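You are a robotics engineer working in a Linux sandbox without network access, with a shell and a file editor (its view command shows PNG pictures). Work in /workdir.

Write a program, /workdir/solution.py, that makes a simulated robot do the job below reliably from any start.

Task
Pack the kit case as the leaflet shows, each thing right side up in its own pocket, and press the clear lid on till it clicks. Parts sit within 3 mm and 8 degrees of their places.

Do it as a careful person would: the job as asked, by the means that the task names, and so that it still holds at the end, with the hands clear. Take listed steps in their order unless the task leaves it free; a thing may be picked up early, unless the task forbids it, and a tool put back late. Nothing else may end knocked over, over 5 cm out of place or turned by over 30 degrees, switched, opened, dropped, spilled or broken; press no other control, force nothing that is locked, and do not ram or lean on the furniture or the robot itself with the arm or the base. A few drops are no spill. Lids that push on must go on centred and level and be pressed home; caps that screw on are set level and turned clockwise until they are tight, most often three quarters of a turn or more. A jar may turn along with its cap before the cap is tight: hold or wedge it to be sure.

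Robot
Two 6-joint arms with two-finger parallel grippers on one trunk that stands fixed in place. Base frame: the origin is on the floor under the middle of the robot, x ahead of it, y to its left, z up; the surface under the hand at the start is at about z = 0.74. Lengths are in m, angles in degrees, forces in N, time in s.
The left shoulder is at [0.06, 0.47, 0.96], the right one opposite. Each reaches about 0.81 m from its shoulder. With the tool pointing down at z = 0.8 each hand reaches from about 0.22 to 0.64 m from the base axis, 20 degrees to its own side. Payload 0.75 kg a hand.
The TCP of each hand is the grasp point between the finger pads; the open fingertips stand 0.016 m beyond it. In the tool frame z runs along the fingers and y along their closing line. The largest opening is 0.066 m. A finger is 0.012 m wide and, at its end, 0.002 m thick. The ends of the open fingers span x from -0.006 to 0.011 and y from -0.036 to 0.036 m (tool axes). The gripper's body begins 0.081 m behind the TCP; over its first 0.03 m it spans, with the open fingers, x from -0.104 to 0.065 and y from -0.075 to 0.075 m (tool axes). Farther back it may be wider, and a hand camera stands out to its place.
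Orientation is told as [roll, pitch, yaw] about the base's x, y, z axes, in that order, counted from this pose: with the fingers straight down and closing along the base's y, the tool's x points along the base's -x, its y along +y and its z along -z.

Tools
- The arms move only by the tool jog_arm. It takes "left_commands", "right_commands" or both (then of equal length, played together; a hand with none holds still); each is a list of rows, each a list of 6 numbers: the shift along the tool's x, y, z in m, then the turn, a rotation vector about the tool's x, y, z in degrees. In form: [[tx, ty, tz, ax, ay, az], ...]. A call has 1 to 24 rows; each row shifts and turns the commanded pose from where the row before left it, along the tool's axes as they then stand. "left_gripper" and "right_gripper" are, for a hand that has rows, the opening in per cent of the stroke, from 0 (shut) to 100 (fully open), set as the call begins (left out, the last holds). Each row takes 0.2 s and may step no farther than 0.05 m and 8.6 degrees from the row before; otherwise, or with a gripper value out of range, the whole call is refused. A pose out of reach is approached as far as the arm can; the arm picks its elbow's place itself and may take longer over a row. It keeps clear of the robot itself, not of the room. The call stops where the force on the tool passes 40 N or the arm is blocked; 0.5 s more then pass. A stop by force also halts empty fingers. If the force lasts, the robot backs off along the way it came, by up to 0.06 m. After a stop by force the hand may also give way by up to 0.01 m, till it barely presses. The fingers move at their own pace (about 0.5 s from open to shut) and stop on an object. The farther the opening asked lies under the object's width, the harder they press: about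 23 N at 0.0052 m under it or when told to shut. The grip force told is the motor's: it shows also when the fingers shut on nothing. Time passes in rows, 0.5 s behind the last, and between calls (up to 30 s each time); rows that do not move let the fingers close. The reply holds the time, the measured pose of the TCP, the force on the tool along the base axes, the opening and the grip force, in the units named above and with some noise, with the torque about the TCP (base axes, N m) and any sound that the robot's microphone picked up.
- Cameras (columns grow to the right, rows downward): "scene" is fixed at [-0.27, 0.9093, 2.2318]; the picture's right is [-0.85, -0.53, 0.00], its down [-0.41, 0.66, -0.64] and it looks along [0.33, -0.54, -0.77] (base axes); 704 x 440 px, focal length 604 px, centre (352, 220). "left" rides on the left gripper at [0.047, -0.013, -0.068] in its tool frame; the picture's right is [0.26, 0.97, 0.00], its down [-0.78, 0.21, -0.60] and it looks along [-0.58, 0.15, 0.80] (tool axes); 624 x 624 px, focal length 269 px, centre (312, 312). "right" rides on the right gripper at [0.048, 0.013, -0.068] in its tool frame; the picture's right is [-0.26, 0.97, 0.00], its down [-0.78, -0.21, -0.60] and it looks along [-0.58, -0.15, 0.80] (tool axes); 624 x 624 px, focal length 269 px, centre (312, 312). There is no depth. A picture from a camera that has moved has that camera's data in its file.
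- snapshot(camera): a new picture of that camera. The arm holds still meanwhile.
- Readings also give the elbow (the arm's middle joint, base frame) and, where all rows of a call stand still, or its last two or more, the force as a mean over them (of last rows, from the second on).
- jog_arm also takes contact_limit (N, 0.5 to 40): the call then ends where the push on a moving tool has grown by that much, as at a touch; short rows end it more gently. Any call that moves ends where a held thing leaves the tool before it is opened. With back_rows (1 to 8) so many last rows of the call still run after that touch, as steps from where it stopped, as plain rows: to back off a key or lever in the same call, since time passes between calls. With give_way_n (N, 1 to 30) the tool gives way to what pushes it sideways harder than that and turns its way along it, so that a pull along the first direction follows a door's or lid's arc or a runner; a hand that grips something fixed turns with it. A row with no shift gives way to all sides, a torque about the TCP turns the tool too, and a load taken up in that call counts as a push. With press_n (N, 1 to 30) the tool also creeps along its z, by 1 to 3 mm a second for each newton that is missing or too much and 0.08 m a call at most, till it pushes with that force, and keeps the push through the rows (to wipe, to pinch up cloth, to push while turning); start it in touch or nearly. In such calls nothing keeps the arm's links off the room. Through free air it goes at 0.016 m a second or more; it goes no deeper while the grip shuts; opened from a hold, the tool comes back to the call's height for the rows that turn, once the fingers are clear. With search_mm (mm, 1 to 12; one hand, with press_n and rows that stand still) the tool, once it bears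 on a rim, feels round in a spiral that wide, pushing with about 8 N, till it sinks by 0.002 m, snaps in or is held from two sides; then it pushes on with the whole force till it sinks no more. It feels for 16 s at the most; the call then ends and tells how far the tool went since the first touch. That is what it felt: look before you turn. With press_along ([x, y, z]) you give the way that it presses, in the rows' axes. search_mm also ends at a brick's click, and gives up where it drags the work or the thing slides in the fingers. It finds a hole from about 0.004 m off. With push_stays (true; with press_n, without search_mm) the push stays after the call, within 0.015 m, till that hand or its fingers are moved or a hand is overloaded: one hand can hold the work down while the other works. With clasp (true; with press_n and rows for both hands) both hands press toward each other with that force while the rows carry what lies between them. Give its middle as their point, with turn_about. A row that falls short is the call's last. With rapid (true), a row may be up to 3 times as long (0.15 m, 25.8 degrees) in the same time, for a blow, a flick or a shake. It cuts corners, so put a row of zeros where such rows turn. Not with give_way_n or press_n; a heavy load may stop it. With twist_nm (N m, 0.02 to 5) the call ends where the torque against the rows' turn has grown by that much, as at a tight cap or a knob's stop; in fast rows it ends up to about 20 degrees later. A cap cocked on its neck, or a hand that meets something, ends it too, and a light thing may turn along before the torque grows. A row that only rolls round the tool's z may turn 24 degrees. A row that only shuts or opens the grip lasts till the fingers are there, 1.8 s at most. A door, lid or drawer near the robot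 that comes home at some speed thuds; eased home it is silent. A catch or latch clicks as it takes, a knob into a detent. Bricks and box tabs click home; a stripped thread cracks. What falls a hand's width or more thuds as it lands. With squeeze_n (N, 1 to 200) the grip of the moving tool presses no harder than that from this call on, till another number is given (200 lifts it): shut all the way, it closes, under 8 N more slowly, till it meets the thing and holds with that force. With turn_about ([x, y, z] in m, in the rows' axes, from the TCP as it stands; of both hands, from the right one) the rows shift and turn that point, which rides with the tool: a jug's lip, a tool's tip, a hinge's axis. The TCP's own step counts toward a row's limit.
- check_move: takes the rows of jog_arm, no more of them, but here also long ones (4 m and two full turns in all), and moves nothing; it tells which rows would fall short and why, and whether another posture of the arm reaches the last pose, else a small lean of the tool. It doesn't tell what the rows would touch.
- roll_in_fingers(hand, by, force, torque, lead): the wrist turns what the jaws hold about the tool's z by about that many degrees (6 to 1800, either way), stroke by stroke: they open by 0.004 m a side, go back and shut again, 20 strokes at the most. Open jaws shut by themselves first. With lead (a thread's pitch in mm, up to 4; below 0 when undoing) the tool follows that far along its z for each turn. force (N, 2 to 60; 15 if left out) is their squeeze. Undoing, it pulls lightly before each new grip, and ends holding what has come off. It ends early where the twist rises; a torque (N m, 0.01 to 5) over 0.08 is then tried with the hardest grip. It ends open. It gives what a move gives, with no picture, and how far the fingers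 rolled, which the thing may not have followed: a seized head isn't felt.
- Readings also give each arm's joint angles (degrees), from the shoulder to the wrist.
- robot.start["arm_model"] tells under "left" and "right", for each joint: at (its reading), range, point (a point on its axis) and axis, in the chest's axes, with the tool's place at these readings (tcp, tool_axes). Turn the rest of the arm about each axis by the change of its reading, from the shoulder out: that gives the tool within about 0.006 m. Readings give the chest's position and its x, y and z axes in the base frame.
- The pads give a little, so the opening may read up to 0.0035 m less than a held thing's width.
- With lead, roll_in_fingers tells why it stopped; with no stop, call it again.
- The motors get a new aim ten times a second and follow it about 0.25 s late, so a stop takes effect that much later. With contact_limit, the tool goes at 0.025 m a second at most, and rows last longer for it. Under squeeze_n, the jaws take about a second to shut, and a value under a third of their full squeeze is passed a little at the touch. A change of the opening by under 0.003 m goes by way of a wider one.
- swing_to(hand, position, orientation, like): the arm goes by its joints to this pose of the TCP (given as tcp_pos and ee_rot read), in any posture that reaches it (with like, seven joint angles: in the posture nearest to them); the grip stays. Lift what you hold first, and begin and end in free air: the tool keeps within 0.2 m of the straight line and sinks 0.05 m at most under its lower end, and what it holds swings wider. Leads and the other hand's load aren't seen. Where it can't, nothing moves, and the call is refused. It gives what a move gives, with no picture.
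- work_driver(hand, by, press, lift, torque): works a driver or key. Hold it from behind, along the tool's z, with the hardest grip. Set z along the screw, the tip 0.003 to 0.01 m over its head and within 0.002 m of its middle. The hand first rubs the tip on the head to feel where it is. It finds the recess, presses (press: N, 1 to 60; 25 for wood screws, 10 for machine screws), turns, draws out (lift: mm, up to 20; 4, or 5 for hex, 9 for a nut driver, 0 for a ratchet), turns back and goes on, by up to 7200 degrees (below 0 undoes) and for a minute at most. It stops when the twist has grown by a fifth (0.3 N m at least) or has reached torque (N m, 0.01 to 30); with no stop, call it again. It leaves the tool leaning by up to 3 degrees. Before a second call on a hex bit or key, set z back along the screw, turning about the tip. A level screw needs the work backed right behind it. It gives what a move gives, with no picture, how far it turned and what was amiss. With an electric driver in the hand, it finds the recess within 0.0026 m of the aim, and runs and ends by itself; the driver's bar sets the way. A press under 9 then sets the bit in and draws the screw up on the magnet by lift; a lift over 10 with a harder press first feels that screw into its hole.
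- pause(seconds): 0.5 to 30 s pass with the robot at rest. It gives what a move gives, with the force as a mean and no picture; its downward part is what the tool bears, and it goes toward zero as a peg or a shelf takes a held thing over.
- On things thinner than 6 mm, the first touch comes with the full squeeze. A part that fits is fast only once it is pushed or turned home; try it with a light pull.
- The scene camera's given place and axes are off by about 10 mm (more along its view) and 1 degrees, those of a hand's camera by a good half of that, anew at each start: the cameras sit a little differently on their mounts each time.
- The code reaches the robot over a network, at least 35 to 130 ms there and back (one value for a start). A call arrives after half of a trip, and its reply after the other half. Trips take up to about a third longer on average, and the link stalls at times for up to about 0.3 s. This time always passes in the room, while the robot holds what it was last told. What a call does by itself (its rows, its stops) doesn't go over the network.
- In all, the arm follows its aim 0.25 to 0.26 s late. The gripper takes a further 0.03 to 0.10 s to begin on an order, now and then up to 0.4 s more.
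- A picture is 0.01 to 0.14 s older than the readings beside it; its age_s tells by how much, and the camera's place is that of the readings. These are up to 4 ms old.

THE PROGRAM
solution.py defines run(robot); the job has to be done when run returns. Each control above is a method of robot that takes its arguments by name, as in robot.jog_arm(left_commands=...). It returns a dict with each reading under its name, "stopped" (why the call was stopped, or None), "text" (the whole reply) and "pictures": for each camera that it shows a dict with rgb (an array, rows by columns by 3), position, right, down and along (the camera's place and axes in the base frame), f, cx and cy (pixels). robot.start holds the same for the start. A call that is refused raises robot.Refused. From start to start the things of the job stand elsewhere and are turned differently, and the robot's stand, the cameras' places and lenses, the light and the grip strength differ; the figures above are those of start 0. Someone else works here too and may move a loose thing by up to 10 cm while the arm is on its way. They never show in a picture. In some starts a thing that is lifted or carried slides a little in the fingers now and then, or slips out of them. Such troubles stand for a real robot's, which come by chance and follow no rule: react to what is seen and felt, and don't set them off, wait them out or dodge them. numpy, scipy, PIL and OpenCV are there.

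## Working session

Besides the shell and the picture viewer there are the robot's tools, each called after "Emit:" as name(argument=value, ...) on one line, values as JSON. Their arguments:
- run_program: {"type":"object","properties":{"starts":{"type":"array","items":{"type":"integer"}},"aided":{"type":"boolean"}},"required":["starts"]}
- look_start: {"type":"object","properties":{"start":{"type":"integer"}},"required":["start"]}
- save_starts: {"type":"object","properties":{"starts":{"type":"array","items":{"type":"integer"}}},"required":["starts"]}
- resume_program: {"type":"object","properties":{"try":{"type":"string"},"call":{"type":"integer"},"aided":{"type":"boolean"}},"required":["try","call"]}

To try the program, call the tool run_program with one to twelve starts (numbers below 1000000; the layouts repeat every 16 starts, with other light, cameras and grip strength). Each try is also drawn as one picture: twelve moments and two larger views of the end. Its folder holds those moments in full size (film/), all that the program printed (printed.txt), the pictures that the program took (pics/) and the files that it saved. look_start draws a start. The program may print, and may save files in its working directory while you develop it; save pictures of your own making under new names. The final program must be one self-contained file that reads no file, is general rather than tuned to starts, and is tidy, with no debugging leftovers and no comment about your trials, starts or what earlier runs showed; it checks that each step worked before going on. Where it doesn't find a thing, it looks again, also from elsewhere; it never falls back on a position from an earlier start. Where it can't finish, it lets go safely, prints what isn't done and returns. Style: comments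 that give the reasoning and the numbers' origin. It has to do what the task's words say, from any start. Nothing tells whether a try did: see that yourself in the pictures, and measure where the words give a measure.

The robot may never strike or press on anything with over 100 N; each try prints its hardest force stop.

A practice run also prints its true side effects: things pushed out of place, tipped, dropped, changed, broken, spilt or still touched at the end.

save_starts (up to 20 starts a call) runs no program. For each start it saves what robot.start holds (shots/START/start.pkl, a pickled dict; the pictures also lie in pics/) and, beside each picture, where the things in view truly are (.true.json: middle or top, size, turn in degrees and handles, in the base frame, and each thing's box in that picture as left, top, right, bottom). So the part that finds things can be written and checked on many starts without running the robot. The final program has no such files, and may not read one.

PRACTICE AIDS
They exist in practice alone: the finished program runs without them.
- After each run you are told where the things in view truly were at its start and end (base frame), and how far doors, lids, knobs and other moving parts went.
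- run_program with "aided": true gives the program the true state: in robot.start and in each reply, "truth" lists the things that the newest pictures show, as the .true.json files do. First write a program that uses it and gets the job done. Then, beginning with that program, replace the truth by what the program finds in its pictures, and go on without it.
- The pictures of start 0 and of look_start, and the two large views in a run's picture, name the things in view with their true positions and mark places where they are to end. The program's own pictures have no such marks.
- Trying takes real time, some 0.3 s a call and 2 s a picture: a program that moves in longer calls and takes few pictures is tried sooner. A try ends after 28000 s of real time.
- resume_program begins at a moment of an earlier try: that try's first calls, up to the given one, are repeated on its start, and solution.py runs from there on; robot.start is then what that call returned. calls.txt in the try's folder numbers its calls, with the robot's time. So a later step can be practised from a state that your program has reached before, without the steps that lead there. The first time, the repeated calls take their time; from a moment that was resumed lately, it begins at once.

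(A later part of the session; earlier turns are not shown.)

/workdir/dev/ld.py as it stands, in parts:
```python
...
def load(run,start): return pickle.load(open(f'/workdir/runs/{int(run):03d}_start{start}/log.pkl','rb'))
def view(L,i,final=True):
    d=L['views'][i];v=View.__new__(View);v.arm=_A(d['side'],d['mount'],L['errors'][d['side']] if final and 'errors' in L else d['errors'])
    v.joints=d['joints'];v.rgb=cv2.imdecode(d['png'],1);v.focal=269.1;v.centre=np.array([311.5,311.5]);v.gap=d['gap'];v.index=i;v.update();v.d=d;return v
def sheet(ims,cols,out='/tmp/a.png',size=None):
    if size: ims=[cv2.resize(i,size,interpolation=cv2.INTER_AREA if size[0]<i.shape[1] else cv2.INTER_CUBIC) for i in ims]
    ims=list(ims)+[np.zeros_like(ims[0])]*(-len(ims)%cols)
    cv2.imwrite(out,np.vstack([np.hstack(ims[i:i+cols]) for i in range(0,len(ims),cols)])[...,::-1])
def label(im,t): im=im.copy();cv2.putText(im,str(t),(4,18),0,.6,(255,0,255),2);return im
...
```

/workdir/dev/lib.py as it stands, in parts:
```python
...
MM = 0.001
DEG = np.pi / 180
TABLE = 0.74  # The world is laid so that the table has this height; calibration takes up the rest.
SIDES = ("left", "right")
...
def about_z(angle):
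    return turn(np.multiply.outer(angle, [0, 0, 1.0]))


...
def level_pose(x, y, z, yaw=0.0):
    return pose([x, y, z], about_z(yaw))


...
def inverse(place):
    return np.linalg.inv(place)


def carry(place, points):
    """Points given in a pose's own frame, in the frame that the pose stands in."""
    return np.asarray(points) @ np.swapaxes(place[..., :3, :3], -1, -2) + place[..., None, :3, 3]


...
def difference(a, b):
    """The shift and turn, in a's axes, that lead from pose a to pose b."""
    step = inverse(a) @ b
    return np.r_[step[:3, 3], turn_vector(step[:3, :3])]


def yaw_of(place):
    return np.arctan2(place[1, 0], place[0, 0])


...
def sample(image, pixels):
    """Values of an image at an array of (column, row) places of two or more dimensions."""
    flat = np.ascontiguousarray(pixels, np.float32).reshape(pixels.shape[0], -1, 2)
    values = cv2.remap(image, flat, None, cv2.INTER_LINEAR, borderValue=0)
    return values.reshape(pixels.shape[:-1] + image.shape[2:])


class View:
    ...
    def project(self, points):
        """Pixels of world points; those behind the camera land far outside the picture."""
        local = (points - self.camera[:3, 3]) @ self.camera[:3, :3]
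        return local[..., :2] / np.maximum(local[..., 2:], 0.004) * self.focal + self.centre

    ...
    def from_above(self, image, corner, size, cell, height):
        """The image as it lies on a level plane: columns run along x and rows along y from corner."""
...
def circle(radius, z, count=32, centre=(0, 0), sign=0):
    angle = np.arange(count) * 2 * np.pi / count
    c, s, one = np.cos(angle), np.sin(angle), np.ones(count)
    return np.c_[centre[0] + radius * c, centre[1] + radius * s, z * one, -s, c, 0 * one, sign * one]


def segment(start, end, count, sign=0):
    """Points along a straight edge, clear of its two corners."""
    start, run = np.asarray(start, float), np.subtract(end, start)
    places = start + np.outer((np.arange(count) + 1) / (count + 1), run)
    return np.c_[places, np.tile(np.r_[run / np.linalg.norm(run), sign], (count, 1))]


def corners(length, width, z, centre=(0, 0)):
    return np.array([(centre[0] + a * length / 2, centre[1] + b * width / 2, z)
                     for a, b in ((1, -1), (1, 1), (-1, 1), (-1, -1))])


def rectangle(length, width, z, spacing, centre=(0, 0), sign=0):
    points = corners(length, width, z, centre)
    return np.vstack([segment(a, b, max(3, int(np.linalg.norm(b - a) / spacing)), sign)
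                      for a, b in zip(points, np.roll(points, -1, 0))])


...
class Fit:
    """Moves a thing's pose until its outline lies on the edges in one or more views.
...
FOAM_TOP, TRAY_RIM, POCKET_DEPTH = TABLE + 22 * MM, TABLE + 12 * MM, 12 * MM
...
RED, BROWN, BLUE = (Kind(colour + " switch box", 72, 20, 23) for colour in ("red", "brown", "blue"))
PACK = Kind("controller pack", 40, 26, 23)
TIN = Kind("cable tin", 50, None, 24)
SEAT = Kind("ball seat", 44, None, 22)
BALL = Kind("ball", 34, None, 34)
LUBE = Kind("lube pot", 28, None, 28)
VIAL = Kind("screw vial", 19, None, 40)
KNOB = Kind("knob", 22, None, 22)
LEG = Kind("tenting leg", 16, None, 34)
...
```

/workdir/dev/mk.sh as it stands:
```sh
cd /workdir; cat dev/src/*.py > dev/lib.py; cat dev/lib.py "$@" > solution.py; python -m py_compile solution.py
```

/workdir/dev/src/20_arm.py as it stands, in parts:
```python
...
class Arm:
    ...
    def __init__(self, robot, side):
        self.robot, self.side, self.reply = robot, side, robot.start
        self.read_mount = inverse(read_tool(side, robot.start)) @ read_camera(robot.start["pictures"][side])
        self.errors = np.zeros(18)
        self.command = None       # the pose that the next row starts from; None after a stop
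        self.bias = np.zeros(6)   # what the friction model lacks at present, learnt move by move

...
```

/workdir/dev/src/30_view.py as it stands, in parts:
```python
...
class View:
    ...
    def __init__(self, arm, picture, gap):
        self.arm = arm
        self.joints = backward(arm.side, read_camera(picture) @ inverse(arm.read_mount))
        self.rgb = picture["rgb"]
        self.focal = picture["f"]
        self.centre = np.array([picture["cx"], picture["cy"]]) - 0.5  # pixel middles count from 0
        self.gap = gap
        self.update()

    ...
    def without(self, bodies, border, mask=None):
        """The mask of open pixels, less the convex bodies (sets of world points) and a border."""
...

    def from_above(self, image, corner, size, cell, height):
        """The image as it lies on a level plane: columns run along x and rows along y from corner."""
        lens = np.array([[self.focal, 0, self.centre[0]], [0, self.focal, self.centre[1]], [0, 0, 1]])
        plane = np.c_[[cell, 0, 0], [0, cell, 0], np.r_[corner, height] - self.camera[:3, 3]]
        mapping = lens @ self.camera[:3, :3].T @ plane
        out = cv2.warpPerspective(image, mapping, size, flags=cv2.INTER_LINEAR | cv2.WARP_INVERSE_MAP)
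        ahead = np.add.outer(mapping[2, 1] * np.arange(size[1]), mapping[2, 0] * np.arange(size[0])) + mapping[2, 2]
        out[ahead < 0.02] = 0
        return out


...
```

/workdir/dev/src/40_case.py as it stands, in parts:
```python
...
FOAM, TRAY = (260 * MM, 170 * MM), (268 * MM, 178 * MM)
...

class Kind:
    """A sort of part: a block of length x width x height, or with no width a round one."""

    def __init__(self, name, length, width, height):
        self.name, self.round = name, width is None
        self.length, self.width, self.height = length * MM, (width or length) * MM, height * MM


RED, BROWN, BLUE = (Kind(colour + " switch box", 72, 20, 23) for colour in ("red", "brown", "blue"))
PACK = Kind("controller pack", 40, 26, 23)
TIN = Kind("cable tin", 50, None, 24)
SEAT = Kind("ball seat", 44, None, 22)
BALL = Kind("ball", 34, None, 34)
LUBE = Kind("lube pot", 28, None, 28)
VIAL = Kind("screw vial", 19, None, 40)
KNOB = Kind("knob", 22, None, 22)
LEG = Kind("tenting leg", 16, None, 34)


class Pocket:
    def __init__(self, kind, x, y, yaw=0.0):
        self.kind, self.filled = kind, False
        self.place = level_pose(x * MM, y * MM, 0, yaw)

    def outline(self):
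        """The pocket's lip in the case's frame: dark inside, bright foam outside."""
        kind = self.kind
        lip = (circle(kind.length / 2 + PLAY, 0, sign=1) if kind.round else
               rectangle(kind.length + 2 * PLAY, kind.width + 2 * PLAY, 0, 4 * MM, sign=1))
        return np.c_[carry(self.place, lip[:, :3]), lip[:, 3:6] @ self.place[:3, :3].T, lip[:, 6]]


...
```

```bash
cd /workdir; D=$(ls runs | tail -1 | cut -c1-3); echo $D; for f in runs/${D}_*; do echo $f $(grep -c "no case" $f/notes.txt) $(grep -c search $f/notes.txt) $(grep -c STOP $f/notes.txt) $(grep cands $f/notes.txt) $(grep misfits $f/notes.txt | tail -1 | tr -d '[],' | tr ' ' '\n' | sort -g | tail -2) $(tail -1 $f/notes.txt); done
```

```text
012
runs/012_start33 0 1 0 cands 152 0.45 cands 194 0.44 2.28 3.04 case [413.86, 28.52, 762.0] -90.17
runs/012_start34 0 2 0 cands 177 0.45 cands 108 0.52 2.95 3.47 case [483.47, -64.39, 762.0] -173.46
runs/012_start35 0 1 0 cands 213 0.43 cands 65 0.55 4.5 4.76 case [490.78, -122.58, 762.0] 0.77
runs/012_start36 0 2 0 cands 203 0.44 cands 104 0.52 3.2 3.46 case [459.32, -75.01, 762.0] -8.57
runs/012_start38 0 1 0 cands 190 0.43 cands 104 0.52 2.22 3.5 case [465.31, -73.01, 762.0] -83.37
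runs/012_start39 0 3 0 cands 214 0.43 cands 129 0.49 3.7 3.97 case [415.33, -71.24, 762.0] 3.86
runs/012_start40 0 1 0 cands 161 0.45 cands 129 0.5 3.11 3.5 case [478.48, -37.19, 762.0] -86.92
runs/012_start41 0 3 0 cands 137 0.46 cands 188 0.44 2.42 2.8 case [408.76, 42.17, 762.0] -96.97
runs/012_start42 1 2 0 cands 236 0.42 cands 100 0.52 3.51 4.65 case [409.51, -120.72, 762.0] -90.45
runs/012_start43 1 2 0 cands 226 0.44 cands 121 0.49 2.35 2.83 case [394.67, -94.98, 762.0] 174.76
runs/012_start44 0 1 0 cands 229 0.43 cands 102 0.52 3.28 3.39 case [415.24, -111.26, 762.0] -89.42
runs/012_start45 1 1 0 cands 217 0.43 cands 75 0.54 2.49 2.93 case [467.5, -114.77, 762.0] -89.41
```

```bash
cd /workdir; cat > dev/t14.py <<'E'
import sys;sys.path.insert(0,'dev')
from ld import *
import warnings;warnings.simplefilter('ignore')
ims=[]
for s in map(int,sys.argv[1:]):
    L=load(12,s);V=[view(L,i) for i in range(len(L['views']))]
    st=[];col={}
    for side in SIDES:
        c=[]
        for v in V:
            if v.arm.side==side:
                u=v.project(carry(L['case'],rectangle(.33,.24,-.022,.005)[:,:3]))[None];c.append(sample(v.rgb,u)[sample(v.open,u)>0])
        col[side]=np.median(np.vstack(c),0)
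    print(s,col)
    for v in V:
        a=(.15,-.72),(280,520),.0025,TABLE+.003
        im=v.from_above((v.rgb/col[v.arm.side]).astype(np.float32),*a);m=v.from_above(v.open,*a)>0
        g=np.indices((280,520)).T*.0025+a[0];m&=np.linalg.norm(g-v.camera[:2,3],axis=2)<1.3*(v.camera[2,3]-TABLE)
        im[~m]=np.nan;st.append(im)
    M=np.nan_to_num(np.nanmedian(st,0));ims.append(label(np.clip(M*130,0,255).astype(np.uint8).transpose(1,0,2)[::-1,::-1],s))
sheet(ims,2)
E
python dev/t14.py 33 34 35 36 38 39 41 45
```

```text
33 {'left': array([139., 161., 172.]), 'right': array([117., 146., 165.])}
34 {'left': array([112., 137., 155.]), 'right': array([125., 145., 158.])}
35 {'left': array([124., 149., 159.]), 'right': array([122., 144., 148.])}
36 {'left': array([164., 195., 217.]), 'right': array([146., 179., 205.])}
38 {'left': array([130., 147., 161.]), 'right': array([144., 169., 188.])}
39 {'left': array([124., 147., 167.]), 'right': array([101., 118., 133.])}
41 {'left': array([158., 182., 191.]), 'right': array([157., 186., 198.])}
45 {'left': array([119., 147., 165.]), 'right': array([117., 140., 153.])}
```

View /tmp/a.png

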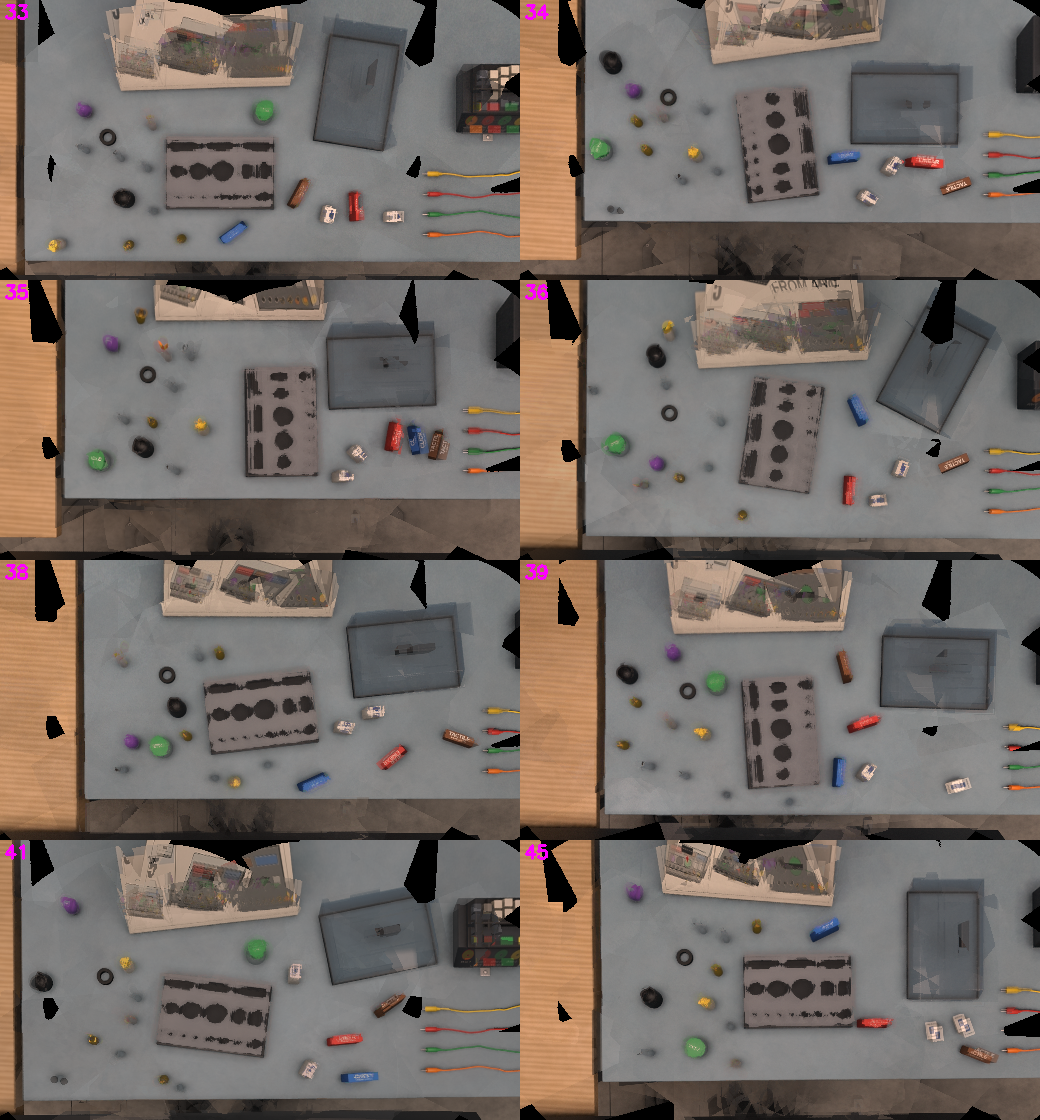

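```bash
cd /workdir; cat > dev/src/50_parts.py <<'E'


# ---------------------------------------------------------------- the parts
# A part's frame has its origin in the middle of its foot, z up and x along its length.

def body_points(kind):
    """Points whose convex hull is the part."""
    if kind is BALL:
        radius = kind.length / 2
        return np.vstack([circle(radius * np.sin(a), radius * (1 - np.cos(a)), 12)[:, :3]
                          for a in np.linspace(0, np.pi, 7)])
    if kind.round:
        return np.vstack([circle(kind.length / 2, z, 16)[:, :3] for z in (0, kind.height)])
    return np.vstack([corners(kind.length, kind.width, z) for z in (0, kind.height)])


def part_outline(kind, eye):
    """The edges of a part that show from eye: its top, its flanks and the near side of its foot."""
    radius, height = kind.length / 2, kind.height
    if kind is BALL:
        sight = eye - [0, 0, radius]
        share = radius / np.linalg.norm(sight)
        rim = circle(radius * np.sqrt(1 - share ** 2), radius * share, 48)
        axes = Rotation.align_vectors([sight], [[0, 0, 1]])[0].as_matrix()
        return np.c_[rim[:, :3] @ axes.T + [0, 0, radius], rim[:, 3:6] @ axes.T, rim[:, 6]]
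    if kind.round:
        edges, away = [circle(radius, height, 40)], np.hypot(eye[0], eye[1])
        if away > radius + 0.15 * eye[2]:  # from straighter above, the flank merges with the top's edge
            foot = circle(radius, 0, 40)
            edges.append(foot[foot[:, :2] @ eye[:2] > radius ** 2])
            for angle in np.arctan2(eye[1], eye[0]) + np.array([-1, 1]) * np.arccos(radius / away):
                at = radius * np.array([np.cos(angle), np.sin(angle)])
                edges.append(segment([*at, 0], [*at, height], 8))
        return np.vstack(edges)
    edges, foot = [rectangle(kind.length, kind.width, height, 2.5 * MM)], corners(kind.length, kind.width, 0)
    for a, b in zip(foot, np.roll(foot, -1, 0)):
        length = np.linalg.norm(b - a)
        if np.cross(b - a, [0, 0, 1]) @ (eye - a) / length > 0.15 * eye[2]:
            edges += [segment(a, b, int(length / (2.5 * MM)))] + [segment(c, c + [0, 0, height], 5) for c in (a, b)]
    return np.vstack(edges)
E
sh dev/mk.sh dev/rec.py dev/e7.py; cat >> dev/ld.py <<'E'
KINDS={'red switch box':RED,'brown switch box':BROWN,'blue switch box':BLUE,'white controller pack':PACK,'purple ball':BALL,'black ball seat':SEAT,'cable tin':TIN,'tenting leg':LEG,'brass knob':KNOB,'screw vial':VIAL,'lube pot':LUBE}
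import json
def truth(s,L=None):
    T=[]
    for k in (s%16,(s-116)%16+116):
      for f in sorted(glob.glob(f'/workdir/shots/{k}/pics/*.true.json')):
        d=json.load(open(f));T+=(d if isinstance(d,list) else d.get('things',d))
    if L: T+=L['truth'] or []
    if L and 'scene' in L: T+=L['scene'].get('truth') or []
    U=[]
    for t in T:
        if not any(u['name']==t['name'] and np.abs(np.subtract(u['centre'],t['centre'])).max()<.006 for u in U):U.append(t)
    return U
def true_parts(s,L):
    T=truth(s,L);c=[t for t in T if t['name']=='kit case'][0]
    W=L['case']@inverse(level_pose(*c['centre'][:2],FOAM_TOP,c['yaw']*DEG))
    return [(KINDS[t['name']],W@level_pose(*t['centre'][:2],TABLE,t['yaw']*DEG+(np.pi/2 if 'pack' in t['name'] else 0))) for t in T if t['name'] in KINDS]
def crop(v,P,kind,size=130,draw=True,span=1.1,im=None):
    c=carry(P,[[0,0,kind.height/2]])[0];u=v.project(c);r=max(kind.length,kind.height*1.2)*span/np.linalg.norm(c-v.camera[:3,3])*269*.75
    k=size/2/r;M=np.array([[k,0,size/2-k*u[0]],[0,k,size/2-k*u[1]]]);o=cv2.warpAffine(v.rgb if im is None else im,M,(size,size),flags=cv2.INTER_CUBIC)
    if draw:
        for p in v.project(carry(P,part_outline(kind,(inverse(P)@v.camera)[:3,3])[:,:3]))@M[:,:2].T+M[:,2]:
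            x,y=p.round().astype(int)
            if 0<=x<size and 0<=y<size:o[y,x]=(255,0,255)
    return o
def visible(v,P,kind,far=.3):
    X=carry(P,body_points(kind));return sample(v.open,v.project(X)[None]).all() and np.linalg.norm(P[:2,3]-v.camera[:2,3])<far
E
python - <<'E'
import sys;sys.path.insert(0,'dev')
from ld import *
rows={k:[] for k in (PACK,BROWN,TIN,SEAT,BALL,LUBE,VIAL,KNOB,LEG)}
for s in (33,36,38,41,42):
    L=load(12,s);V=[view(L,i) for i in range(len(L['views']))];got={}
    for kind,P in true_parts(s,L):
        W=[v for v in V if visible(v,P,kind)]
        if not W: print('unseen',kind.name);continue
        f=Fit(W,[v.open for v in W],lambda e:part_outline(kind,e),P,np.array([.005,.005,.002,0,0,0 if kind.round else .05]),(5,4,3,2,2))
        if s==33:print(kind.name,len(W),round(f.share,2),difference(P,f.place)[:3]*1e3)
        if kind in rows and kind not in got:
            got[kind]=1;W.sort(key=lambda v:np.linalg.norm(P[:3,3]-v.camera[:3,3]));rows[kind]+=[crop(v,f.place,kind,125) for v in (W[0],W[min(2,len(W)-1)])]
sheet(sum([(r+[r[0]*0]*10)[:10] for r in rows.values() if r],[]),10)
E
```

```text
red switch box 1 1.0 [0.1  0.62 1.47]
brown switch box 5 0.88 [-0.01 -0.27 -0.19]
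blue switch box 15 0.89 [ 0.14  0.61 -0.03]
controller pack 2 0.88 [-0.09 -0.35 -0.44]
controller pack 2 0.95 [-0.82 -0.1  -0.37]
ball 4 0.74 [ 0.3  -0.82 -0.36]
ball seat 6 0.93 [0.67 0.26 0.56]
cable tin 6 0.86 [ 0.01  0.42 -0.58]
tenting leg 4 0.72 [ 0.74  0.11 -0.43]
tenting leg 6 0.77 [ 0.77 -0.35 -0.74]
tenting leg 9 0.77 [-0.03 -0.96 -1.21]
tenting leg 13 0.75 [ 0.3  -0.43 -1.42]
knob 12 0.63 [0.5  0.26 1.74]
knob 7 0.67 [0.79 0.06 0.91]
screw vial 5 0.78 [-0.25 -0.16 -0.17]
```

View /tmp/a.png

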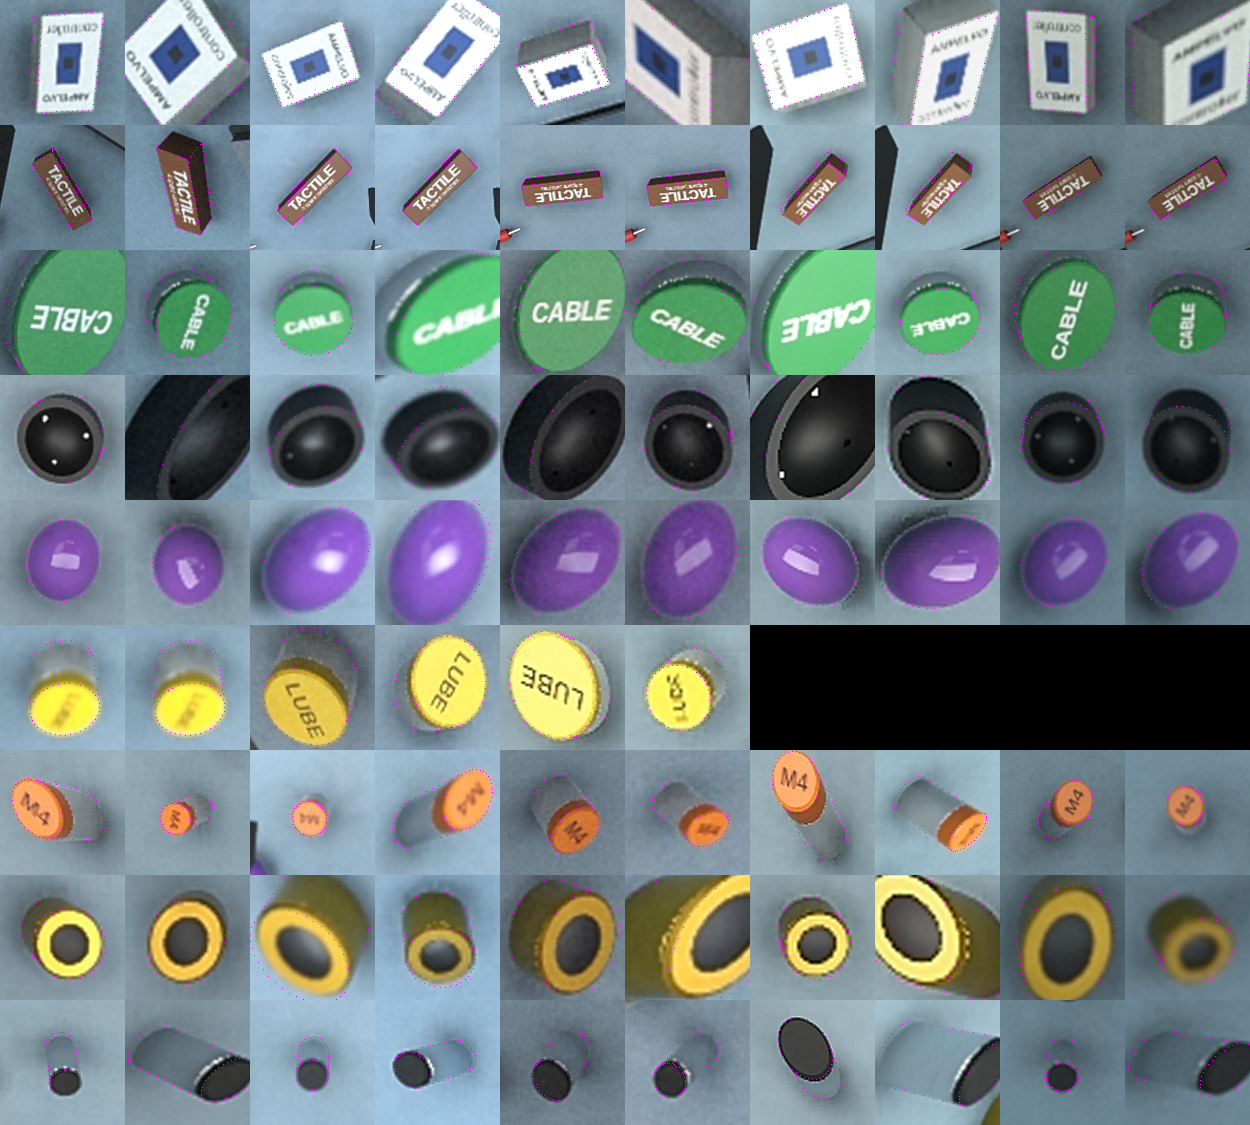

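```bash
cd /workdir; cat > dev/t15.py <<'E'
import sys;sys.path.insert(0,'dev')
from ld import *
def matcol(L,V):
    col={}
    for side in SIDES:
        c=[]
        for v in V:
            if v.arm.side==side:
                u=v.project(carry(L['case'],rectangle(.33,.24,-.022,.005)[:,:3]))[None];c.append(sample(v.rgb,u)[sample(v.open,u)>0])
        col[side]=np.median(np.vstack(c),0)
    return col
if __name__=='__main__':
  S={};cols=[]
  for s in (33,34,35,36,38,39,40,41,42,43,44,45):
    L=load(12,s);V=[view(L,i) for i in range(len(L['views']))];col=matcol(L,V);cols+=list(col.values())
    for v in V:v.hsv=cv2.cvtColor((v.rgb/col[v.arm.side]*[.76,.91,1]).astype(np.float32),cv2.COLOR_RGB2HSV)
    def add(n,W,X):
        for v in W:
            c=np.median(sample((v.rgb/col[v.arm.side]*[.76,.91,1]).astype(np.float32),v.project(X)[None])[0],0);h=cv2.cvtColor(c[None,None],cv2.COLOR_RGB2HSV)[0,0];h[0]=(h[0]+40)%360-40;S.setdefault(n,[]).append(h)
    for kind,P in true_parts(s,L):
        W=[v for v in V if visible(v,P,kind)]
        if not W:continue
        P=Fit(W,[v.open for v in W],lambda e:part_outline(kind,e),P,np.array([.005,.005,.002,0,0,0 if kind.round else .05]),(5,4,3,2,2)).place
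        X=circle(kind.length*.36,kind.height*(.75 if kind is BALL else 1)) if kind.round else rectangle(kind.length-.006,kind.width-.006,kind.height,.003)
        add(kind.name,W,carry(P,X[:,:3]))
        if kind in(PACK,KNOB):add(kind.name+' centre',W,carry(P,circle(.004,kind.height)[:,:3]))
        if kind is LEG:add('mat',W,carry(P,circle(.025,0)[:,:3]))
    add('foam',V[1:10],carry(L['case'],segment([-.12,.035,0],[.12,.035,0],20)[:,:3]))
  print(np.median(np.array(cols)/np.array(cols)[:,2:],0))
  for n,h in S.items():print('%24s'%n,len(h),*np.percentile(h,[1,10,50,90,99],axis=0).T)
E
python dev/t15.py
```

```text
[0.76 0.91 1.  ]
          red switch box 45 [0.96 1.35 1.73 2.33 2.54] [0.52 0.58 0.63 0.67 0.69] [1.08 1.15 1.21 1.34 1.4 ]
        brown switch box 27 [18.42 21.32 22.98 24.16 24.85] [0.31 0.35 0.42 0.48 0.5 ] [0.65 0.69 0.78 0.84 0.87]
         blue switch box 74 [214.28 216.65 218.27 219.35 220.55] [0.57 0.61 0.64 0.68 0.71] [1.11 1.16 1.25 1.34 1.4 ]
         controller pack 98 [ 38.36 101.82 150.65 209.36 226.2 ] [0.01 0.02 0.02 0.04 0.06] [1.25 1.29 1.45 1.57 1.65]
  controller pack centre 98 [219.65 220.25 221.48 222.3  222.79] [0.45 0.5  0.56 0.61 0.63] [0.67 0.75 0.81 0.89 0.95]
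                    ball 50 [263.79 264.46 265.48 266.41 267.16] [0.52 0.53 0.54 0.56 0.56] [0.85 0.87 0.92 0.99 1.04]
               ball seat 48 [201.19 202.88 213.19 223.76 234.98] [0.07 0.09 0.15 0.2  0.24] [0.09 0.1  0.11 0.13 0.15]
               cable tin 57 [134.21 134.87 135.75 137.27 138.37] [0.41 0.44 0.54 0.59 0.6 ] [0.85 0.89 0.96 1.03 1.08]
             tenting leg 311 [181.3  190.32 199.54 207.31 215.58] [0.04 0.05 0.07 0.14 0.2 ] [0.25 0.28 0.32 0.38 0.41]
                     mat 311 [199.77 201.07 202.21 203.41 204.6 ] [0.21 0.23 0.24 0.25 0.26] [0.84 0.89 0.96 1.03 1.11]
                    knob 146 [41.2  42.11 44.03 55.16 65.46] [0.22 0.51 0.6  0.67 0.71] [0.73 0.81 1.13 1.43 1.73]
             knob centre 146 [-24.35  30.86  46.05 211.63 309.53] [0.   0.02 0.11 0.32 0.51] [0.27 0.31 0.37 0.45 0.51]
              screw vial 63 [21.46 22.37 24.73 26.91 31.72] [0.5  0.57 0.66 0.75 0.77] [1.18 1.23 1.42 1.52 1.61]
                    foam 108 [205.03 206.27 208.58 210.79 214.33] [0.11 0.12 0.13 0.14 0.14] [0.73 0.8  0.85 0.92 0.96]
                lube pot 24 [51.07 51.82 54.3  60.86 63.59] [0.44 0.56 0.59 0.67 0.72] [1.19 1.22 1.34 1.4  1.48]
```

```bash
cd /workdir; python - <<'E'
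s=open('dev/src/40_case.py').read()
a=s.index('class Kind:');b=s.index('class Pocket:')
s=s[:a]+'''class Kind:
    """A sort of part: a block of length x width x height (mm), or with no width a round one.

    paint is that of its top face; spot, if any, the paint and radius (mm) of a mark in its middle.
    """

    def __init__(self, name, length, width, height, paint, spot=None):
        self.name, self.round, self.paint, self.spot = name, width is None, paint, spot
        self.length, self.width, self.height = length * MM, (width or length) * MM, height * MM


# A paint is the range of hue (degrees), saturation and value in a picture that is balanced by the
# table's mat, the mat's value being 1. Each is two to three times as wide as the spread seen.
DARK = ((0, 360), (0, 1), (0, 0.56))
MAT = ((190, 214), (0.15, 0.36), (0.66, 1.3))
MAT_TINT = np.array([0.76, 0.91, 1.0])
RED = Kind("red switch box", 72, 20, 23, ((350, 12), (0.35, 1), (0.75, 9)))
BROWN = Kind("brown switch box", 72, 20, 23, ((13, 33), (0.2, 0.7), (0.45, 1.02)))
BLUE = Kind("blue switch box", 72, 20, 23, ((208, 230), (0.45, 1), (0.9, 9)))
PACK = Kind("controller pack", 40, 26, 23, ((0, 360), (0, 0.13), (1.05, 9)), (((208, 235), (0.3, 1), (0.4, 1.2)), 5))
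TIN = Kind("cable tin", 50, None, 24, ((115, 155), (0.22, 1), (0.5, 9)))
SEAT = Kind("ball seat", 44, None, 22, DARK, (DARK, 9))
BALL = Kind("ball", 34, None, 34, ((250, 285), (0.25, 1), (0.4, 9)))
LUBE = Kind("lube pot", 28, None, 28, ((44, 70), (0.25, 1), (0.95, 9)))
VIAL = Kind("screw vial", 19, None, 40, ((13, 38), (0.33, 1), (0.98, 9)))
KNOB = Kind("knob", 22, None, 22, ((34, 70), (0.2, 1), (0.6, 9)), (((0, 360), (0, 1), (0, 0.7)), 5))
LEG = Kind("tenting leg", 16, None, 34, DARK)
RING = Kind("spare ring", 42, None, 5, DARK, (MAT, 8))  # not on the leaflet: only to be kept clear of


'''+s[b:]
open('dev/src/40_case.py','w').write(s)
s=open('dev/src/30_view.py').read()
s=s.replace('''    def from_above(self''','''    def painted(self, paint):
        """1 where the picture has that paint, else 0."""
        balanced = self.rgb * (MAT_TINT / self.arm.mat_colour).astype(np.float32)
        hue, saturation, value = cv2.split(cv2.cvtColor(cv2.blur(balanced, (2, 2)) * 0 + balanced, cv2.COLOR_RGB2HSV))
        (h0, h1), (s0, s1), (v0, v1) = paint
        in_hue = (hue >= h0) & (hue <= h1) if h0 < h1 else (hue >= h0) | (hue <= h1)
        return (in_hue & (saturation >= s0) & (saturation <= s1) & (value >= v0) & (value <= v1)).astype(np.float32)

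    def from_above(self'''.replace("cv2.blur(balanced, (2, 2)) * 0 + balanced","cv2.GaussianBlur(balanced, (3, 3), 0.6)"))
open('dev/src/30_view.py','w').write(s)
s=open('dev/src/20_arm.py').read()
s=s.replace("        self.errors = np.zeros(18)\n","        self.errors = np.zeros(18)\n        self.mat_colour = None    # the table's mat in this hand's camera\n")
open('dev/src/20_arm.py','w').write(s)
E
cat >> dev/src/50_parts.py <<'E'


def fit_part(kind, views, masks, guess, doubt, reaches):
    return Fit(views, masks, lambda eye: part_outline(kind, eye), guess, doubt, reaches)


def likeness(kind, views, masks, place):
    """About 1 where the kind's top face shows at that place, near 0 where not; None if out of view."""
    top = kind.height * (0.5 if kind is BALL else 1)
    if kind.round:
        face, beyond = circle(kind.length * 0.36, top, 24), circle(kind.length / 2 + 5 * MM, top, 24)
    else:
        face, beyond = (rectangle(kind.length + grow, kind.width + grow, top, 3 * MM) for grow in (-4 * MM, 8 * MM))
    tests = [(face, kind.paint), (beyond, kind.paint)]
    if kind.spot:
        tests.append((circle(kind.spot[1] * MM * 0.7, top, 12), kind.spot[0]))
    shares = []
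    for points, paint in tests:
        seen, matching = 0, 0
        for view, mask in zip(views, masks):
            pixels = view.project(carry(place, points[:, :3]))[None]
            shown = sample(mask, pixels) > 0
            if shown.any():
                seen, matching = seen + shown.sum(), matching + sample(view.painted(paint), pixels)[shown].sum()
        if seen < 0.3 * len(points):
            return None
        shares.append(matching / seen)
    return (shares[0] - shares[1]) * (0.25 + 0.75 * shares[2] if kind.spot else 1)


# ---------------------------------------------------------------- searching the table
# Maps of the table: columns run along x and rows along y.

MAP_CORNER, MAP_CELL, MAP_SIZE = np.array([0.0, -0.84]), 2 * MM, (520, 800)
ON_TABLE = np.array([6 * MM, 6 * MM, 1.5 * MM, 0, 0, 0.15])  # doubt for a thing known to stand level


def to_cells(points):
    return (np.asarray(points)[..., :2] - MAP_CORNER) / MAP_CELL


def from_cells(column, row):
    return MAP_CORNER + np.array([column, row]) * MAP_CELL


def disc(radius):
    reach = int(radius / MAP_CELL) + 1
    return (np.hypot(*(np.indices((2 * reach + 1,) * 2) - reach)) * MAP_CELL <= radius).astype(np.uint8)


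def fill(chart, points, value):
    """Sets the convex hull of world points to that value in a map."""
    cv2.fillConvexPoly(chart, cv2.convexHull((to_cells(points) * 16).astype(np.int32)), value, shift=4)


def mosaic(views, masks, images, height):
    """The mean of the views' images on a level plane, and how well each cell is seen.

    A view counts up to 55 degrees off the vertical, and the more the steeper it looks.
    """
    total, weight = np.zeros(MAP_SIZE[::-1], np.float32), np.zeros(MAP_SIZE[::-1], np.float32)
    for view, mask, image in zip(views, masks, images):
        rows, columns = np.indices(mask.shape, np.float32)
        rays = np.dstack([(columns - view.centre[0]) / view.focal, (rows - view.centre[1]) / view.focal, rows * 0 + 1])
        steep = -(rays @ view.camera[2, :3]) / np.linalg.norm(rays, axis=2)
        trust = (np.maximum(steep - 0.57, 0) * mask).astype(np.float32)
        flat = view.from_above(np.dstack([trust * image, trust]), MAP_CORNER, MAP_SIZE, MAP_CELL, height)
        total, weight = total + flat[..., 0], weight + flat[..., 1]
    return total / (weight + 1e-4), weight


def search_parts(kind, views, masks, count, base=TABLE):
    """Up to count places where that kind stands upright, the most convincing first."""
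    top = base + kind.height * (0.5 if kind is BALL else 1)
    paint, weight = mosaic(views, masks, [view.painted(kind.paint) for view in views], top)
    inner, outer = disc(kind.length / 2), disc(kind.length / 2 + 7 * MM)
    inner = np.pad(inner, (len(outer) - len(inner)) // 2).astype(np.float32)
    area = inner.sum() if kind.round else kind.length * kind.width / MAP_CELL ** 2
    response = cv2.filter2D(paint, -1, inner / area - (outer - inner) / (outer - inner).sum())
    found = []
    for _ in range(count + 5):
        _, best, _, at = cv2.minMaxLoc(response)
        if best < 0.15:
            break
        cv2.circle(response, at, int(kind.length * 0.6 / MAP_CELL), 0, -1)
        centre, yaw = from_cells(*at), 0.0
        if not kind.round:  # the paint's own middle and long axis
            cells = np.argwhere(paint > 0.3)[:, ::-1]
            cells = cells[np.linalg.norm(cells - at, axis=1) * MAP_CELL < np.hypot(kind.length, kind.width) * 0.55]
            if len(cells) < 10:
                continue
            middle, (a, b), angle = cv2.minAreaRect(cells.astype(np.float32))
            centre, yaw = from_cells(*middle), (angle + 90 * (a < b)) * DEG
        near = [k for k, view in enumerate(views)
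                if np.linalg.norm(view.camera[:2, 3] - centre) < 1.3 * (view.camera[2, 3] - top)]
        if not near:
            continue
        shown = [views[k] for k in near], [masks[k] for k in near]
        fit = fit_part(kind, *shown, level_pose(*centre, base, yaw), ON_TABLE * [1, 1, 1, 1, 1, not kind.round], (5, 3, 2, 2))
        score = (likeness(kind, *shown, fit.place) or 0) * fit.share
        if score > 0.25 and all(np.linalg.norm(fit.place[:2, 3] - other[:2, 3]) > kind.width * 0.8 for _, other in found):
            found.append((score, level_pose(*fit.place[:2, 3], base, yaw_of(fit.place))))
    return sorted(found, key=lambda entry: -entry[0])[:count]


# ---------------------------------------------------------------- the lid and the leaflet
# The lid is a clear box as large as the tray, with a dark band round its foot and a dark handle.
# Its frame is in the middle of the foot, x along the long side.

LID_WALL, LID_BAND, LID_HEIGHT = 3 * MM, 4 * MM, 44 * MM
HANDLE = Kind("lid's handle", 70, 14, 70, DARK)
# The leaflet is a sheet that leans back from the robot; its frame is in the middle of its foot.
LEAFLET_WIDTH, LEAFLET_SLOPE, LEAFLET_LEAN = 0.41, 0.30, 29 * DEG
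PAPER = ((0, 360), (0, 0.17), (0.8, 9))


def lid_outline(eye):
    """The two edges that bound the dark band on each side as seen from eye, and the handle's top."""
    foot, edges = corners(*TRAY, 0), [rectangle(HANDLE.length, HANDLE.width, HANDLE.height, 3 * MM)]
    for a, b in zip(foot, np.roll(foot, -1, 0)):
        length = np.linalg.norm(b - a)
        outward = np.cross(b - a, [0, 0, 1]) / length
        from_outside = outward @ (eye - a) > 0
        for inset, z, sign in ((0, LID_BAND * (not from_outside), 1), (LID_WALL, LID_BAND * from_outside, -1)):
            shift = np.array([0, 0, z]) - outward * inset
            edges.append(segment(a + shift, b + shift, int(length / (6 * MM)), sign))
    return np.vstack(edges)


def best_match(chart, pattern, yaws, size):
    """The level place (x, y, yaw) at which a pattern, given as a function of x and y, suits a map best."""
    grid = (np.indices((size, size)).T - (size - 1) / 2) * MAP_CELL
    padded, best = np.pad(chart, size // 2), (-np.inf,)
    for yaw in yaws:
        template = pattern(*np.moveaxis(grid @ about_z(yaw)[:2, :2], -1, 0)).astype(np.float32)
        _, score, _, at = cv2.minMaxLoc(cv2.matchTemplate(padded, template / np.abs(template).sum(), cv2.TM_CCORR))
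        best = max(best, (score, *from_cells(*at), yaw))
    return best


def search_lid(views, masks):
    """The lid standing on the table, found by its band, a thin dark rectangle; else None."""
    grey, weight = mosaic(views, masks, [view.rgb.mean(2) / view.arm.mat_colour.mean() for view in views],
                          TABLE + LID_BAND / 2)
    grey[weight < 0.01] = 1
    valleys = np.minimum(cv2.morphologyEx(grey, cv2.MORPH_BLACKHAT, disc(7 * MM)), 0.15)
    _, x, y, yaw = best_match(
        cv2.GaussianBlur(valleys, (0, 0), 1),
        lambda x, y: np.abs(np.maximum(np.abs(x) - TRAY[0] / 2, np.abs(y) - TRAY[1] / 2) + LID_WALL / 2) < 2 * MM,
        np.arange(0, 180, 2.5) * DEG, 165)
    fit = Fit(views, masks, lid_outline, level_pose(x, y, TABLE, yaw), ON_TABLE, (5, 3, 2, 2))
    return fit if fit.hits > 100 and fit.share > 0.4 else None


def search_leaflet(views, masks):
    """The leaflet's foot: a long strip of paper with the mat before it and beyond its ends."""
    paper, _ = mosaic(views, masks, [view.painted(PAPER) - view.painted(MAT) for view in views], TABLE + 8 * MM)

    def pattern(x, y):
        strip, across = (x > 0) & (x < 0.012), np.abs(y) - LEAFLET_WIDTH / 2
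        return (strip & (across < 0)) * 1.0 - ((x < -0.006) & (x > -0.018) & (across < 0)) - (strip & (across > 0) & (across < 0.03))

    score, x, y, yaw = best_match(paper, pattern, np.arange(-40, 41, 2) * DEG, 241)
    return level_pose(x, y, TABLE, yaw) if score > 0.3 else None


def leaflet_points(leaflet):
    back, top = LEAFLET_SLOPE * np.sin(LEAFLET_LEAN), LEAFLET_SLOPE * np.cos(LEAFLET_LEAN)
    return carry(leaflet, [(x, side * LEAFLET_WIDTH / 2, z) for x, z in ((0, 0), (back, top), (back, 0)) for side in (-1, 1)])
E
python - <<'E'
s=open('dev/src/30_view.py').read()
a=s.index('        balanced = ');b=s.index('    def from_above')
s=s[:a]+'''        if paint not in self._paints:
            balanced = cv2.GaussianBlur(self.rgb * (MAT_TINT / self.arm.mat_colour).astype(np.float32), (3, 3), 0.6)
            hue, saturation, value = cv2.split(cv2.cvtColor(balanced, cv2.COLOR_RGB2HSV))
            (h0, h1), (s0, s1), (v0, v1) = paint
            in_hue = (hue >= h0) & (hue <= h1) if h0 < h1 else (hue >= h0) | (hue <= h1)
            self._paints[paint] = (in_hue & (saturation >= s0) & (saturation <= s1)
                                   & (value >= v0) & (value <= v1)).astype(np.int8)
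        return self._paints[paint].astype(np.float32)

'''+s[b:]
s=s.replace("        self.gap = gap\n","        self.gap, self._paints = gap, {}\n")
open('dev/src/30_view.py','w').write(s)
s=open('dev/ld.py').read()
s=s.replace("v.gap=d['gap'];","v.gap=d['gap'];v._paints={};v.arm.mat_colour=L.get('mat',{}).get(d['side']);")
open('dev/ld.py','w').write(s)
E
sh dev/mk.sh dev/rec.py dev/e7.py; cat > dev/t16.py <<'E'
import sys;sys.path.insert(0,'dev')
from ld import *
from t15 import matcol
for s in map(int,sys.argv[1:]):
    L=load(12,s);V=[view(L,i) for i in range(len(L['views']))];col=matcol(L,V)
    for v in V:v.arm.mat_colour=col[v.arm.side]
    V=[v for v in V if v.d['tag']=='survey' or v.index%3==0]
    t=time.time();T=true_parts(s,L)
    M=[v.without([carry(L['case'],np.r_[corners(*TRAY,0),corners(*TRAY,-.022)])],2) for v in V]
    lf=search_leaflet(V,M);t1=time.time()
    M=[v.without([leaflet_points(lf)],2,m) for v,m in zip(V,M)]
    lid=search_lid(V,M);t2=time.time()
    print(s,'leaflet',lf[:2,3],round(yaw_of(lf)/DEG),'lid',lid.place[:3,3]*1e3,round(yaw_of(lid.place)/DEG),lid.hits,round(lid.share,2))
    M=[v.without([carry(lid.place,np.r_[corners(*TRAY,0),corners(*TRAY,.004)]),carry(lid.place,body_points(HANDLE))],2,m) for v,m in zip(V,M)];out=''
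    for kind,n in ((RED,1),(BLUE,1),(BROWN,1),(PACK,2),(TIN,1),(BALL,1),(SEAT,1),(LUBE,1),(KNOB,2),(VIAL,1),(RING,1),(LEG,4)):
        F=search_parts(kind,V,M,n+2);out+=' '+kind.name.split()[-1][:4]
        for i,(sc,P) in enumerate(F):
            d=min([np.linalg.norm(P[:2,3]-Q[:2,3])*1e3 for k,Q in T if k is kind]+[99]);out+=' %s%.2f/%.0f'%('X' if i>=n else '',sc,d)
        if len(F)<n:out+=' MISSING'
        M=[v.without([carry(P,body_points(kind)) for _,P in F[:n]],1,m) for v,m in zip(V,M)]
    print('  ',out,'t %.1f %.1f %.1f'%(t1-t,t2-t1,time.time()-t2))
E
(python dev/t16.py 33 34 35 36 38 39 > /tmp/o1 2>&1 & python dev/t16.py 40 41 42 43 44 45 > /tmp/o2 2>&1; wait); cat /tmp/o1 /tmp/o2
```

```text
Traceback (most recent call last):
  File "/workdir/dev/t16.py", line 12, in <module>
    lid=search_lid(V,M);t2=time.time()
  File "/workdir/dev/lib.py", line 810, in search_lid
    _, x, y, yaw = best_match(
                   ~~~~~~~~~~^
  File "/workdir/dev/lib.py", line 799, in best_match
    _, score, _, at = cv2.minMaxLoc(cv2.matchTemplate(padded, template / np.abs(template).sum(), cv2.TM_CCORR))
                                    ~~~~~~~~~~~~~~~~~^^^^^^^^^^^^^^^^^^^^^^^^^^^^^^^^^^^^^^^^^^^^^^^^^^^^^^^^^
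cv2.error: OpenCV(4.12.0) /io/opencv/modules/imgproc/src/templmatch.cpp:1168: error: (-215:Assertion failed) (depth == CV_8U || depth == CV_32F) && type == _templ.type() && _img.dims() <= 2 in function 'matchTemplate'

Traceback (most recent call last):
  File "/workdir/dev/t16.py", line 12, in <module>
    lid=search_lid(V,M);t2=time.time()
  File "/workdir/dev/lib.py", line 810, in search_lid
    _, x, y, yaw = best_match(
                   ~~~~~~~~~~^
  File "/workdir/dev/lib.py", line 799, in best_match
    _, score, _, at = cv2.minMaxLoc(cv2.matchTemplate(padded, template / np.abs(template).sum(), cv2.TM_CCORR))
                                    ~~~~~~~~~~~~~~~~~^^^^^^^^^^^^^^^^^^^^^^^^^^^^^^^^^^^^^^^^^^^^^^^^^^^^^^^^^
cv2.error: OpenCV(4.12.0) /io/opencv/modules/imgproc/src/templmatch.cpp:1168: error: (-215:Assertion failed) (depth == CV_8U || depth == CV_32F) && type == _templ.type() && _img.dims() <= 2 in function 'matchTemplate'
```

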